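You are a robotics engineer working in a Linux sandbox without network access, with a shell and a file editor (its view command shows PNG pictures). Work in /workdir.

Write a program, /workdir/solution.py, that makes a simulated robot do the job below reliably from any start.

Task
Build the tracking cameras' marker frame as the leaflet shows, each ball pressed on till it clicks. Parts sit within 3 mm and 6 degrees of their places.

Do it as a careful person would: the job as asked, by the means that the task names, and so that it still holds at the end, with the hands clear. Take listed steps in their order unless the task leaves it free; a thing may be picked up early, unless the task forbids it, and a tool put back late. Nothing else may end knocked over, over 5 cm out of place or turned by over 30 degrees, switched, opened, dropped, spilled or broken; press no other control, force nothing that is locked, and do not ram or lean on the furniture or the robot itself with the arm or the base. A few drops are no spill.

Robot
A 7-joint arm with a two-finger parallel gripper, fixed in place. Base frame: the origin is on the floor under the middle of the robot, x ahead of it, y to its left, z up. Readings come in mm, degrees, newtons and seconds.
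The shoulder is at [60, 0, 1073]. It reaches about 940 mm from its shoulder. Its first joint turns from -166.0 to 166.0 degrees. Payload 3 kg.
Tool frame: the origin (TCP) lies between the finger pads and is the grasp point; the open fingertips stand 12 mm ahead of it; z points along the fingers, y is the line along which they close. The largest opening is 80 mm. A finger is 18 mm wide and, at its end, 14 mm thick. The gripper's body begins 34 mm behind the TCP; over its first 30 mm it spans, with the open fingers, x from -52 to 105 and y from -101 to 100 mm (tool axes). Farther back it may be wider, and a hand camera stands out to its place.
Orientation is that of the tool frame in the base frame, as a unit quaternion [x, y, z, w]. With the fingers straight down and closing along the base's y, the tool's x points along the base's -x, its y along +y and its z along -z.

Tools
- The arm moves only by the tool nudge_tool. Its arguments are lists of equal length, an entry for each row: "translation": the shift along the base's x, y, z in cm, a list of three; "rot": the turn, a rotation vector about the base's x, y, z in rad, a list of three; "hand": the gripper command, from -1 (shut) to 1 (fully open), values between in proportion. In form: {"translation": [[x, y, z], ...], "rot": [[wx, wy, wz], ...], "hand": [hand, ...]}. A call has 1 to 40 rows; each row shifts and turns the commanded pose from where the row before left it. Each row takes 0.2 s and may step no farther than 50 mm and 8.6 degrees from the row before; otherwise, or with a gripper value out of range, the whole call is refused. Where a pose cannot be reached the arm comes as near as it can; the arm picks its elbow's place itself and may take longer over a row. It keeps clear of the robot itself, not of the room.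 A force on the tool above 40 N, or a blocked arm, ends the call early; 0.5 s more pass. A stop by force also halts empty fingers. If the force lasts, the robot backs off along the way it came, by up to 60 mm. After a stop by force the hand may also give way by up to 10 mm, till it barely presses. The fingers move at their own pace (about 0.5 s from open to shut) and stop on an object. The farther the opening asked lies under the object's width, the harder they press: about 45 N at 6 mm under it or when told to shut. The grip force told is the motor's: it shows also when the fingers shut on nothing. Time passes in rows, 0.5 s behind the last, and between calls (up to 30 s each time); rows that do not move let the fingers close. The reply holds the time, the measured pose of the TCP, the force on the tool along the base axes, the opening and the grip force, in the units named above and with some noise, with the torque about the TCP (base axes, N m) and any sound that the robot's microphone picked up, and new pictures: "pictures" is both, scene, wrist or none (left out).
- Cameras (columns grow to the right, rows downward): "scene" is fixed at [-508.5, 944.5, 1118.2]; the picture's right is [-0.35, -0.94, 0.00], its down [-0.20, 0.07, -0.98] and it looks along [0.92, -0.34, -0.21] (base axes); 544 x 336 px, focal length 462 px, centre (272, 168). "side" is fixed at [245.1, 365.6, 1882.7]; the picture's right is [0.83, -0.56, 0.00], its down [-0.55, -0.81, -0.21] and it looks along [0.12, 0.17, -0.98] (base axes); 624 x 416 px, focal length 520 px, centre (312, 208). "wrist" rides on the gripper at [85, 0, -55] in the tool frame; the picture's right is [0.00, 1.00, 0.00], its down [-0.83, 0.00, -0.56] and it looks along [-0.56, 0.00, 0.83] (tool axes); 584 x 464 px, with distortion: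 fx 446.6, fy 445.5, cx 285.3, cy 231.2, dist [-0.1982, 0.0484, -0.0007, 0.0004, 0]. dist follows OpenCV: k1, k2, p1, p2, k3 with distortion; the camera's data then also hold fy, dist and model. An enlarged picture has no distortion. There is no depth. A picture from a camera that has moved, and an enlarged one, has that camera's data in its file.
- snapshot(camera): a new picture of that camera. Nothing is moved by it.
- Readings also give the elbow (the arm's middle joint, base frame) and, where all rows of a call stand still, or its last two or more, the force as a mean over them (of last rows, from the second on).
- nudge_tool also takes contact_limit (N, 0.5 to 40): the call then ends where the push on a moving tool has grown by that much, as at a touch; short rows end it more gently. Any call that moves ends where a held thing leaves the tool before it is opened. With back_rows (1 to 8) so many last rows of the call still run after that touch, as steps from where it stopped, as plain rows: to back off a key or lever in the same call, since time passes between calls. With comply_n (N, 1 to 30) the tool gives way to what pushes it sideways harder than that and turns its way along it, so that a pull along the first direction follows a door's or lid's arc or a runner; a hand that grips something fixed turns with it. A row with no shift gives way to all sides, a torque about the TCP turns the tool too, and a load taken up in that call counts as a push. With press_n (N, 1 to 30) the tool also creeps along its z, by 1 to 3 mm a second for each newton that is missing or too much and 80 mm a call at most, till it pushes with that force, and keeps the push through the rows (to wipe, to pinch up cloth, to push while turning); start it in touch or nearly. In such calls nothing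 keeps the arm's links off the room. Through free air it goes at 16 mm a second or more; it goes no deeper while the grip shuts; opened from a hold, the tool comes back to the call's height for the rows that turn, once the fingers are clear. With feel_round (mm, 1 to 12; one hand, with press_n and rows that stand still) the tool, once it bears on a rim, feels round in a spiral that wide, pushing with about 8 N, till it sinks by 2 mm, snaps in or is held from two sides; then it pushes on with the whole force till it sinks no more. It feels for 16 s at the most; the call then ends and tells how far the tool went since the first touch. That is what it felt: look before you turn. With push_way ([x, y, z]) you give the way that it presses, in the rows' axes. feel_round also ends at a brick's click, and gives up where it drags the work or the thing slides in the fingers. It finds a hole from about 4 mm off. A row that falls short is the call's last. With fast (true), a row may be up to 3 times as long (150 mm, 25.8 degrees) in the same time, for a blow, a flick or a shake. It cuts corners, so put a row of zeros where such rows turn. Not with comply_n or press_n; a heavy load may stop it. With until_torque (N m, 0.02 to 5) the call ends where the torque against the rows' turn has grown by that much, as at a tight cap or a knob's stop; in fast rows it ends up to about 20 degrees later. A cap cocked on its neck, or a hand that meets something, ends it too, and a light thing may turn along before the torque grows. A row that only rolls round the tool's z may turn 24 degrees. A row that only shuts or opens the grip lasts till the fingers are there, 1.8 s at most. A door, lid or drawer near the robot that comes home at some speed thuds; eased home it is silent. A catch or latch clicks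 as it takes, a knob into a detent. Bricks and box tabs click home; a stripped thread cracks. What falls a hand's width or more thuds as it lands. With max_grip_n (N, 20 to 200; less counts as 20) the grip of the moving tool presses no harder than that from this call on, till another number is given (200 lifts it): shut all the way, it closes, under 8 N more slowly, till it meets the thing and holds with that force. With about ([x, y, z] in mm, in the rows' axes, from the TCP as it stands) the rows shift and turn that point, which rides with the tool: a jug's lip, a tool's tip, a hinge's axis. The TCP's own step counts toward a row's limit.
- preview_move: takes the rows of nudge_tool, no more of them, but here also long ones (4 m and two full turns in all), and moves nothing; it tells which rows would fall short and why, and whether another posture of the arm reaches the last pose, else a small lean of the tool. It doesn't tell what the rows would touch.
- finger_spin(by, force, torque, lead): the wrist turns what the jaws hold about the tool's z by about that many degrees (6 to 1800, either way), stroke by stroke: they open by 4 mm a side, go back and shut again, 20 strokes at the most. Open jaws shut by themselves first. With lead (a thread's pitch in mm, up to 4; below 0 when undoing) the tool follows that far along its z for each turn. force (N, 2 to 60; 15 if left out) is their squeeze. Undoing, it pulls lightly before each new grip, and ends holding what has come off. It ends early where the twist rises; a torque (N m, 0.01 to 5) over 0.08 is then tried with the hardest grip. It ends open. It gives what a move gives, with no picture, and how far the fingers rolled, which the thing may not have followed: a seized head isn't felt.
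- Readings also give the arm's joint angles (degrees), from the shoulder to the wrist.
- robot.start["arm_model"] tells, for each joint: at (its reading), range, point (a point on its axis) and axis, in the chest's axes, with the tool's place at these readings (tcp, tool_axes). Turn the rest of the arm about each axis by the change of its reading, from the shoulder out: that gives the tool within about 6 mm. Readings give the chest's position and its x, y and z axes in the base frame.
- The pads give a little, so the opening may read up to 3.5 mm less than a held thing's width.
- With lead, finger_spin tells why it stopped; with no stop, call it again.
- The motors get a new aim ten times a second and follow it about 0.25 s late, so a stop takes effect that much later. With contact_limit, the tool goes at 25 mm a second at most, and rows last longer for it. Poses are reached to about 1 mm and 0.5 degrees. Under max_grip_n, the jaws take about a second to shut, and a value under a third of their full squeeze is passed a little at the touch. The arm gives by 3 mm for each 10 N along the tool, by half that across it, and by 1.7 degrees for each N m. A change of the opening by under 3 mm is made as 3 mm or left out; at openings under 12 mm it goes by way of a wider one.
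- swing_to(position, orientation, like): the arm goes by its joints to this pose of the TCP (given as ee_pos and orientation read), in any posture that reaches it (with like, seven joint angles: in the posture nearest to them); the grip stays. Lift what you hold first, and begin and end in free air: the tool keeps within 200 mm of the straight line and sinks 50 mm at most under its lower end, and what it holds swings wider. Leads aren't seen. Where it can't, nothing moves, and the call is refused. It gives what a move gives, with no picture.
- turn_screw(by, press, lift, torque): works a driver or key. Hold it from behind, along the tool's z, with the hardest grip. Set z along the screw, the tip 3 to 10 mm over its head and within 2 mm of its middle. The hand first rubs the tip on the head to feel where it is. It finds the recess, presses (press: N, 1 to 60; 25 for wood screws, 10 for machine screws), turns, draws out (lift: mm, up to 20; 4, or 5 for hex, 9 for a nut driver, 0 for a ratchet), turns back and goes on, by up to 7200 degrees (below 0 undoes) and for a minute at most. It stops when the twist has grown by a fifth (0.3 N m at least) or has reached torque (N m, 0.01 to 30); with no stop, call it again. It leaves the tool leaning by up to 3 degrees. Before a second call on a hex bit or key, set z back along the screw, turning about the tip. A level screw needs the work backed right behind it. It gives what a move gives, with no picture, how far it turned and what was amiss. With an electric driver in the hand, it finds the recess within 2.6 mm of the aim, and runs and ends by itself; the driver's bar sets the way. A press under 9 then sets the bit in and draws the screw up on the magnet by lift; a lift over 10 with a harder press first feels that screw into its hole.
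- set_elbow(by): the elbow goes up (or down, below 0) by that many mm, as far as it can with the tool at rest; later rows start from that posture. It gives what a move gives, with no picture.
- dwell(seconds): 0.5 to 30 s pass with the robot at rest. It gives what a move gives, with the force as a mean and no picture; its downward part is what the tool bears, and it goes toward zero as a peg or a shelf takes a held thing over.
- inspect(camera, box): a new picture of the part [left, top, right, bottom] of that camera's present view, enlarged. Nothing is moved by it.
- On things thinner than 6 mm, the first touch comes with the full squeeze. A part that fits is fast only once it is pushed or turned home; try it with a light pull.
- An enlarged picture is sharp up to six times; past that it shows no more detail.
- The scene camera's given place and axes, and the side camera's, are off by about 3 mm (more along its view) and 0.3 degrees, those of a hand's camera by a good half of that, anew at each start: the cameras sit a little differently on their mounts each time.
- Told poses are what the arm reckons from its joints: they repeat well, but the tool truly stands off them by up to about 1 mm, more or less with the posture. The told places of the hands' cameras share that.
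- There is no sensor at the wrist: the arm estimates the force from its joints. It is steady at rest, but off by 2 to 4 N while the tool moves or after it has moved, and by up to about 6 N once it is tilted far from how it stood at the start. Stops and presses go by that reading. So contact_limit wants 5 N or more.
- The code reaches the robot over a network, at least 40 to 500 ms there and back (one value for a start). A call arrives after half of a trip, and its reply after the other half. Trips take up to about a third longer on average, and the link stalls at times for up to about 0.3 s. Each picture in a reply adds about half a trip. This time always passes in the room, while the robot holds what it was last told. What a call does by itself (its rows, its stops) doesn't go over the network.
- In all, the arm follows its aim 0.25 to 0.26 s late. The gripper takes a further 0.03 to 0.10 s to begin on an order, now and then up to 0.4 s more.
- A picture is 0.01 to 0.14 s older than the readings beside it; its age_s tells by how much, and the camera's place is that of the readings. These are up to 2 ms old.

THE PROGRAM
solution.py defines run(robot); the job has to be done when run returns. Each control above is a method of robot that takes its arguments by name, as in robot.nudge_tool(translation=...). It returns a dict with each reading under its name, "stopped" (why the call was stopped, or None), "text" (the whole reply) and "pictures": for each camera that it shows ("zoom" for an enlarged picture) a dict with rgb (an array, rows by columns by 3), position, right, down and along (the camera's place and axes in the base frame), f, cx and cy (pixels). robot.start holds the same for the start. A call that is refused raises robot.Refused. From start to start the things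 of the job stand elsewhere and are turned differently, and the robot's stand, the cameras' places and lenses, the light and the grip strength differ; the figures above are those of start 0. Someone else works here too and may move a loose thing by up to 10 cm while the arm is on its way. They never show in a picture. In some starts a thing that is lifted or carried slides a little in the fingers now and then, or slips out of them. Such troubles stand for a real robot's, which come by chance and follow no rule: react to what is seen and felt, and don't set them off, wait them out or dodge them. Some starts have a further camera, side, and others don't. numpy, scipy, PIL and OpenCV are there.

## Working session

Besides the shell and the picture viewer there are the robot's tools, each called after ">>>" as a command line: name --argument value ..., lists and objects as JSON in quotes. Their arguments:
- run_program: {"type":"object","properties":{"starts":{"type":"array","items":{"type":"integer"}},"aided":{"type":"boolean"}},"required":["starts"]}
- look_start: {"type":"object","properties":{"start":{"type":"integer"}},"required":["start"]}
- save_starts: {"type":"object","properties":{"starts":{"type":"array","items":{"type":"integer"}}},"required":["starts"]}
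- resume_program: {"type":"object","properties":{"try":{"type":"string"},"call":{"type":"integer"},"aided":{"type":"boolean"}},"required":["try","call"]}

Start 0 reads:
time: 0.0
ee_pos: [-5.0, 461.8, 1086.7]
orientation: [-0.001, 1.0, 0.0, 0.0]
contact_force: [0.0, 0.0, 0.0]
wrist_torque: [0.0, 0.0, 0.0]
grip_width: 79.9
finger_force: 0.0
joint angles: [49.5, -21.0, 44.7, 131.9, 16.3, 64.3, 85.0]
elbow: [-22.0, -6.9, 1389.1]
chest position: [-0.0, 0.0, 1072.9]
chest axes: [[1.0, 0.0, 0.0], [0.0, 1.0, 0.0], [0.0, 0.0, 1.0]]
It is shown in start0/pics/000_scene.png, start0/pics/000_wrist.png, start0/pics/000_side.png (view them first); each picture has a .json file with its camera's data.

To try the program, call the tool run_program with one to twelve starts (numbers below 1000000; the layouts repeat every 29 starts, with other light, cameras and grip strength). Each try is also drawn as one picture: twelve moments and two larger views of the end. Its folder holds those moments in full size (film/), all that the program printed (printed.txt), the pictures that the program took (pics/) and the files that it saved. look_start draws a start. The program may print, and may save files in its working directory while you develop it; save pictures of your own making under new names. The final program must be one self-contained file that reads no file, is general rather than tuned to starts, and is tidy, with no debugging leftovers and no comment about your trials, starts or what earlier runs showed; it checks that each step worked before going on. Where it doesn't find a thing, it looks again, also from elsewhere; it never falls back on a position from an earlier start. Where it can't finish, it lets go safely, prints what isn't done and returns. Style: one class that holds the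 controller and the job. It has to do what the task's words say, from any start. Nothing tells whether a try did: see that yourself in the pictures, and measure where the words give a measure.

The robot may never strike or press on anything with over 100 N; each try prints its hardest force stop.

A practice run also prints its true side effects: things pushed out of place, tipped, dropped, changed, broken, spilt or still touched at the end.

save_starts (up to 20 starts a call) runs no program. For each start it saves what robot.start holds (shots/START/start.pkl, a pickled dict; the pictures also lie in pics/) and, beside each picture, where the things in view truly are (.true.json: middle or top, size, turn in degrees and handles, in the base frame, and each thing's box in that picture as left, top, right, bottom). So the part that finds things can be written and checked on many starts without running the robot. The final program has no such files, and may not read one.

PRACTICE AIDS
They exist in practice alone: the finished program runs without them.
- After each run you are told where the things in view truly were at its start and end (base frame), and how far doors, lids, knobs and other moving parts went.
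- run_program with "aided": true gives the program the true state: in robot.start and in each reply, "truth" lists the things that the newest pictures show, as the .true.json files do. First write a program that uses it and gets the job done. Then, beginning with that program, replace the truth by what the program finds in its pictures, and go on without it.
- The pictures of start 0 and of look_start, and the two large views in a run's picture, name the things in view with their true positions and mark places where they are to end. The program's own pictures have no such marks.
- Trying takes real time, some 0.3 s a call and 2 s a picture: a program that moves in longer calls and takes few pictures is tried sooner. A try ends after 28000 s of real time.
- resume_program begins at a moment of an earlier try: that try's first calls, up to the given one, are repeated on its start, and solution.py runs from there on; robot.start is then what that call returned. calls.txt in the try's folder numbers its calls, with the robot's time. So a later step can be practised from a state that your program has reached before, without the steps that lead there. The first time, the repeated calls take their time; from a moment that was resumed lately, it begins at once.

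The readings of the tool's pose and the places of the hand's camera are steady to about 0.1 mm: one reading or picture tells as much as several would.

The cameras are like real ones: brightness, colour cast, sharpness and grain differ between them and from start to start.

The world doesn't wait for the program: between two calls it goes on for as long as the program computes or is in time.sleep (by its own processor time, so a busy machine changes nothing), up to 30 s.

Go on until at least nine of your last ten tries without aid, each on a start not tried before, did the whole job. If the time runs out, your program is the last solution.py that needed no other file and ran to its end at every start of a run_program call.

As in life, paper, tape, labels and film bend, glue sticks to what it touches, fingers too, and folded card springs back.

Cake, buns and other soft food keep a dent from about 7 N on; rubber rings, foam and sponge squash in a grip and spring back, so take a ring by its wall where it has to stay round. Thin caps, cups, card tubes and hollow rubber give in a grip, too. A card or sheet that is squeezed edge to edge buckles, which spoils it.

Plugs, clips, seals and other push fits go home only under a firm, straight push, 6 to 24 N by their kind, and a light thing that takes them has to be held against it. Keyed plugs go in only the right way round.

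```bash
cd /workdir; ls -laR . | head -50; cat start0/pics/*.json; nproc; free -g
```

```text
.:
total 16
drwxr-xr-x  4 agent agent 4096 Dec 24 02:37 .
drwxr-xr-x 22 root  root  4096 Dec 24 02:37 ..
drwxr-xr-x  2 agent agent 4096 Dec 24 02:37 pics
drwxr-xr-x  3 agent agent 4096 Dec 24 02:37 start0

./pics:
total 8
drwxr-xr-x 2 agent agent 4096 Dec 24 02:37 .
drwxr-xr-x 4 agent agent 4096 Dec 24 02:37 ..

./start0:
total 12
drwxr-xr-x 3 agent agent 4096 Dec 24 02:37 .
drwxr-xr-x 4 agent agent 4096 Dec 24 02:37 ..
drwxr-xr-x 2 agent agent 4096 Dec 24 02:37 pics

./start0/pics:
total 956
drwxr-xr-x 2 agent agent   4096 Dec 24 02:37 .
drwxr-xr-x 3 agent agent   4096 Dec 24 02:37 ..
-rw-r--r-- 1 agent agent    198 Jan  1  1970 000_scene.json
-rw-r--r-- 1 agent agent 272645 Jan  1  1970 000_scene.png
-rw-r--r-- 1 agent agent    195 Jan  1  1970 000_side.json
-rw-r--r-- 1 agent agent 342110 Jan  1  1970 000_side.png
-rw-r--r-- 1 agent agent    272 Jan  1  1970 000_wrist.json
-rw-r--r-- 1 agent agent 339194 Jan  1  1970 000_wrist.png
{"position": [-508.5, 944.5, 1118.2], "right": [-0.3482, -0.9374, 0.0], "down": [-0.2008, 0.0746, -0.9768], "along": [0.9157, -0.3401, -0.2142], "f": 461.6, "cx": 272.0, "cy": 168.0, "age_s": 0.088}{"position": [245.1, 365.6, 1882.7], "right": [0.8265, -0.5629, 0.0], "down": [-0.5503, -0.808, -0.2102], "along": [0.1183, 0.1738, -0.9777], "f": 519.9, "cx": 312.0, "cy": 208.0, "age_s": 0.119}{"position": [-89.9, 461.9, 1142.6], "right": [-0.0004, 1.0, 0.002], "down": [0.8265, -0.0008, 0.5631], "along": [0.5631, 0.0018, -0.8265], "f": 446.6, "cx": 285.3, "cy": 231.2, "fy": 445.5, "dist": [-0.1982, 0.0484, -0.0007, 0.0004, 0], "model": "radial", "age_s": 0.032}2
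               total        used        free      shared  buff/cache   available
Mem:               3           0           3           0           0           3
Swap:              0           0           0
```

View /workdir/start0/pics/000_scene.png

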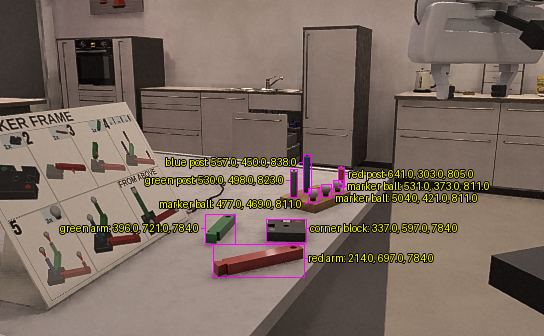

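View /workdir/start0/pics/000_wrist.png

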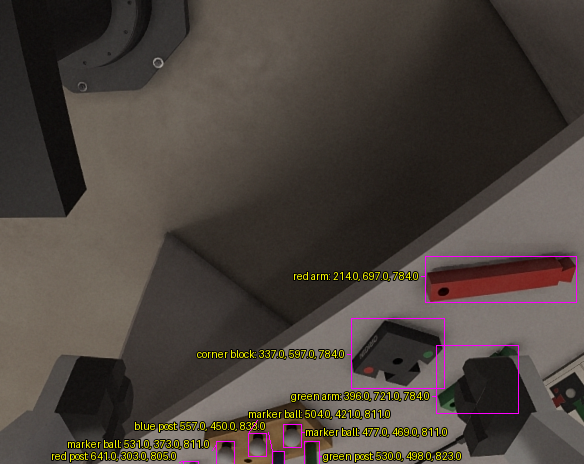

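View /workdir/start0/pics/000_side.png

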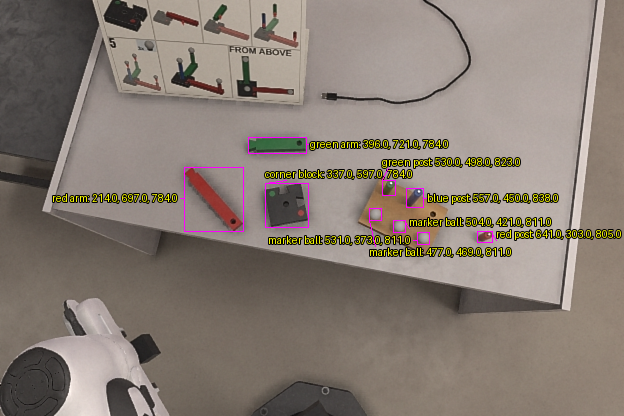

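>>> save_starts --starts '[0,1,2,3,4,5,6,7,8,9,10,11,12,13,14]'

```text
shots/0: start.pkl, pics/000_scene.true.json, pics/000_wrist.true.json, pics/000_side.true.json
shots/1: start.pkl, pics/000_scene.true.json, pics/000_wrist.true.json, pics/000_side.true.json
shots/2: start.pkl, pics/000_scene.true.json, pics/000_wrist.true.json, pics/000_side.true.json
shots/3: start.pkl, pics/000_scene.true.json, pics/000_wrist.true.json, pics/000_side.true.json
shots/4: start.pkl, pics/000_scene.true.json, pics/000_wrist.true.json, pics/000_side.true.json
shots/5: start.pkl, pics/000_scene.true.json, pics/000_wrist.true.json, pics/000_side.true.json
shots/6: start.pkl, pics/000_scene.true.json, pics/000_wrist.true.json, pics/000_side.true.json
shots/7: start.pkl, pics/000_scene.true.json, pics/000_wrist.true.json, pics/000_side.true.json
shots/8: start.pkl, pics/000_scene.true.json, pics/000_wrist.true.json, pics/000_side.true.json
shots/9: start.pkl, pics/000_scene.true.json, pics/000_wrist.true.json, pics/000_side.true.json
shots/10: start.pkl, pics/000_scene.true.json, pics/000_wrist.true.json, pics/000_side.true.json
shots/11: start.pkl, pics/000_scene.true.json, pics/000_wrist.true.json, pics/000_side.true.json
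shots/12: start.pkl, pics/000_scene.true.json, pics/000_wrist.true.json, pics/000_side.true.json
shots/13: start.pkl, pics/000_scene.true.json, pics/000_wrist.true.json, pics/000_side.true.json
shots/14: start.pkl, pics/000_scene.true.json, pics/000_wrist.true.json, pics/000_side.true.json
```

```bash
cd /workdir; ls -R shots | head -40; cat shots/0/pics/*.true.json; python3 -c "
import pickle
d=pickle.load(open('shots/0/start.pkl','rb'))
for k,v in d.items():
    if k!='pictures': print(k,v)
"; python3 -V; python3 -c "import cv2,scipy,numpy;print(cv2.__version__,scipy.__version__,numpy.__version__)"; pip list 2>/dev/null
```

```text
shots:
0
1
10
11
12
13
14
2
3
4
5
6
7
8
9

shots/0:
pics
start.pkl

shots/0/pics:
000_scene.json
000_scene.png
000_scene.true.json
000_side.json
000_side.png
000_side.true.json
000_wrist.json
000_wrist.png
000_wrist.true.json

shots/1:
pics
start.pkl

shots/1/pics:
000_scene.json
000_scene.png
000_scene.true.json
{"time_s": 0.0, "things": [{"name": "corner block", "centre": [337.0, 597.0, 784.0], "size": [80.0, 80.0, 20.0], "yaw": -24.0, "tilt": 0, "foot_top_z": [774.0, 794.0], "box": [266, 219, 306, 242]}, {"name": "red arm", "centre": [214.0, 697.0, 784.0], "size": [166.0, 26.0, 20.0], "yaw": -82.0, "tilt": 0, "foot_top_z": [774.0, 794.0], "box": [213, 244, 304, 277]}, {"name": "green arm", "centre": [396.0, 721.0, 784.0], "size": [126.0, 26.0, 20.0], "yaw": -33.0, "tilt": 0, "foot_top_z": [774.0, 794.0], "box": [205, 214, 235, 244]}, {"name": "green post", "centre": [530.0, 498.0, 823.0], "size": [17.0, 17.0, 87.0], "yaw": -61.0, "tilt": 0, "foot_top_z": [780.0, 867.0], "box": [290, 169, 297, 197]}, {"name": "blue post", "centre": [557.0, 450.0, 838.0], "size": [17.0, 17.0, 117.0], "yaw": -61.0, "tilt": 0, "foot_top_z": [780.0, 897.0],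 "box": [303, 154, 311, 193]}, {"name": "red post", "centre": [641.0, 303.0, 805.0], "size": [17.0, 17.0, 62.0], "yaw": -98.0, "tilt": 0, "foot_top_z": [774.0, 836.0], "box": [338, 167, 344, 187]}, {"name": "marker ball", "centre": [531.0, 373.0, 811.0], "size": [25.0, 25.0, 30.0], "yaw": -61.0, "tilt": 0, "foot_top_z": [796.0, 826.0], "box": [333, 180, 343, 192]}, {"name": "marker ball", "centre": [504.0, 421.0, 811.0], "size": [25.0, 25.0, 30.0], "yaw": -61.0, "tilt": 0, "foot_top_z": [796.0, 826.0], "box": [321, 184, 331, 197]}, {"name": "marker ball", "centre": [477.0, 469.0, 811.0], "size": [25.0, 25.0, 30.0], "yaw": -61.0, "tilt": 0, "foot_top_z": [796.0, 826.0], "box": [308, 188, 318, 202]}]}{"time_s": 0.0, "things": [{"name": "corner block", "centre": [337.0, 597.0, 784.0], "size": [80.0, 80.0, 20.0], "yaw": -24.0, "tilt": 0, "foot_top_z": [774.0, 794.0], "box": [265, 183, 308, 227]}, {"name": "red arm", "centre": [214.0, 697.0, 784.0], "size": [166.0, 26.0, 20.0], "yaw": -82.0, "tilt": 0, "foot_top_z": [774.0, 794.0], "box": [184, 167, 243, 231]}, {"name": "green arm", "centre": [396.0, 721.0, 784.0], "size": [126.0, 26.0, 20.0], "yaw": -33.0, "tilt": 0, "foot_top_z": [774.0, 794.0], "box": [248, 137, 306, 153]}, {"name": "green post", "centre": [530.0, 498.0, 823.0], "size": [17.0, 17.0, 87.0], "yaw": -61.0, "tilt": 0, "foot_top_z": [780.0, 867.0], "box": [382, 180, 395, 195]}, {"name": "blue post", "centre": [557.0, 450.0, 838.0], "size": [17.0, 17.0, 117.0], "yaw": -61.0, "tilt": 0, "foot_top_z": [780.0, 897.0], "box": [406, 188, 423, 207]}, {"name": "red post", "centre": [641.0, 303.0, 805.0], "size": [17.0, 17.0, 62.0], "yaw": -98.0, "tilt": 0, "foot_top_z": [774.0, 836.0], "box": [477, 231, 492, 242]}, {"name": "marker ball", "centre": [531.0, 373.0, 811.0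], "size": [25.0, 25.0, 30.0], "yaw": -61.0, "tilt": 0, "foot_top_z": [796.0, 826.0], "box": [417, 232, 429, 244]}, {"name": "marker ball", "centre": [504.0, 421.0, 811.0], "size": [25.0, 25.0, 30.0], "yaw": -61.0, "tilt": 0, "foot_top_z": [796.0, 826.0], "box": [393, 220, 405, 232]}, {"name": "marker ball", "centre": [477.0, 469.0, 811.0], "size": [25.0, 25.0, 30.0], "yaw": -61.0, "tilt": 0, "foot_top_z": [796.0, 826.0], "box": [369, 208, 381, 220]}]}{"time_s": 0.0, "things": [{"name": "corner block", "centre": [337.0, 597.0, 784.0], "size": [80.0, 80.0, 20.0], "yaw": -24.0, "tilt": 0, "foot_top_z": [774.0, 794.0], "box": [351, 318, 444, 388]}, {"name": "red arm", "centre": [214.0, 697.0, 784.0], "size": [166.0, 26.0, 20.0], "yaw": -82.0, "tilt": 0, "foot_top_z": [774.0, 794.0], "box": [425, 256, 576, 302]}, {"name": "green arm", "centre": [396.0, 721.0, 784.0], "size": [126.0, 26.0, 20.0], "yaw": -33.0, "tilt": 0, "foot_top_z": [774.0, 794.0], "box": [436, 345, 518, 413]}, {"name": "green post", "centre": [530.0, 498.0, 823.0], "size": [17.0, 17.0, 87.0], "yaw": -61.0, "tilt": 0, "foot_top_z": [780.0, 867.0], "box": [304, 441, 319, 490]}, {"name": "blue post", "centre": [557.0, 450.0, 838.0], "size": [17.0, 17.0, 117.0], "yaw": -61.0, "tilt": 0, "foot_top_z": [780.0, 897.0], "box": [272, 451, 284, 490]}, {"name": "red post", "centre": [641.0, 303.0, 805.0], "size": [17.0, 17.0, 62.0], "yaw": -98.0, "tilt": 0, "foot_top_z": [774.0, 836.0], "box": [183, 461, 198, 488]}, {"name": "marker ball", "centre": [531.0, 373.0, 811.0], "size": [25.0, 25.0, 30.0], "yaw": -61.0, "tilt": 0, "foot_top_z": [796.0, 826.0], "box": [216, 441, 234, 464]}, {"name": "marker ball", "centre": [504.0, 421.0, 811.0], "size": [25.0, 25.0, 30.0], "yaw": -61.0, "tilt": 0, "foot_top_z": [796.0, 826.0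], "box": [248, 433, 266, 456]}, {"name": "marker ball", "centre": [477.0, 469.0, 811.0], "size": [25.0, 25.0, 30.0], "yaw": -61.0, "tilt": 0, "foot_top_z": [796.0, 826.0], "box": [283, 424, 301, 447]}]}stopped None
text time: 0.0
ee_pos: [-5.0, 461.8, 1086.7]
orientation: [-0.001, 1.0, 0.0, 0.0]
contact_force: [0.0, 0.0, 0.0]
wrist_torque: [0.0, 0.0, 0.0]
grip_width: 79.9
finger_force: 0.0
joint angles: [49.5, -21.0, 44.7, 131.9, 16.3, 64.3, 85.0]
elbow: [-22.0, -6.9, 1389.1]
chest position: [-0.0, 0.0, 1072.9]
chest axes: [[1.0, 0.0, 0.0], [0.0, 1.0, 0.0], [0.0, 0.0, 1.0]]
time 0.0
ee_pos [-5.0, 461.8, 1086.7]
orientation [-0.001, 1.0, 0.0, 0.0]
contact_force [0.0, 0.0, 0.0]
wrist_torque [0.0, 0.0, 0.0]
grip_width 79.9
finger_force 0.0
joint angles [49.5, -21.0, 44.7, 131.9, 16.3, 64.3, 85.0]
elbow [-22.0, -6.9, 1389.1]
chest position [-0.0, 0.0, 1072.9]
chest axes [[1.0, 0.0, 0.0], [0.0, 1.0, 0.0], [0.0, 0.0, 1.0]]
arm_model {'at': [49.54, -20.97, 44.7, 131.88, 16.25, 64.31, 85.02], 'range': [[-164.0, 164.0], [-99.0, 99.0], [-164.0, 164.0], [6.0, 174.0], [-164.0, 164.0], [-33.0, 179.0], [-209.0, 119.0]], 'point': [[60.0, 0.0, 0.0], [60.0, 0.0, 0.0], [-13.4, -86.1, 295.1], [-22.0, -6.7, 316.1], [-12.4, 374.2, 220.8], [-12.4, 374.2, 220.8], [-4.9, 461.8, 113.7]], 'axis': [[0.0, 0.0, 1.0], [-0.7608, 0.649, 0.0], [-0.2323, -0.2723, 0.9337], [-0.967, -0.0385, -0.2518], [0.0773, 0.8976, -0.4339], [-0.9963, 0.086, 0.0004], [-0.0004, -0.0004, -1.0]], 'slides': [False, False, False, False, False, False, False], 'tcp': [-4.9, 461.8, 13.7], 'tool_axes': [[-1.0, -0.0009, 0.0004], [-0.0009, 1.0, -0.0004], [-0.0004, -0.0004, -1.0]]}
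Python 3.13.15
4.12.0 1.16.1 2.3.5
```

>>> save_starts --starts '[15,16,17,18,19,20,21,22,23,24,25,26,27,28]'

```text
shots/15: start.pkl, pics/000_scene.true.json, pics/000_wrist.true.json, pics/000_side.true.json
shots/16: start.pkl, pics/000_scene.true.json, pics/000_wrist.true.json, pics/000_side.true.json
shots/17: start.pkl, pics/000_scene.true.json, pics/000_wrist.true.json, pics/000_side.true.json
shots/18: start.pkl, pics/000_scene.true.json, pics/000_wrist.true.json, pics/000_side.true.json
shots/19: start.pkl, pics/000_scene.true.json, pics/000_wrist.true.json, pics/000_side.true.json
shots/20: start.pkl, pics/000_scene.true.json, pics/000_wrist.true.json, pics/000_side.true.json
shots/21: start.pkl, pics/000_scene.true.json, pics/000_wrist.true.json, pics/000_side.true.json
shots/22: start.pkl, pics/000_scene.true.json, pics/000_wrist.true.json, pics/000_side.true.json
shots/23: start.pkl, pics/000_scene.true.json, pics/000_wrist.true.json, pics/000_side.true.json
shots/24: start.pkl, pics/000_scene.true.json, pics/000_wrist.true.json, pics/000_side.true.json
shots/25: start.pkl, pics/000_scene.true.json, pics/000_wrist.true.json, pics/000_side.true.json
shots/26: start.pkl, pics/000_scene.true.json, pics/000_wrist.true.json, pics/000_side.true.json
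shots/27: start.pkl, pics/000_scene.true.json, pics/000_wrist.true.json, pics/000_side.true.json
shots/28: start.pkl, pics/000_scene.true.json, pics/000_wrist.true.json, pics/000_side.true.json
```

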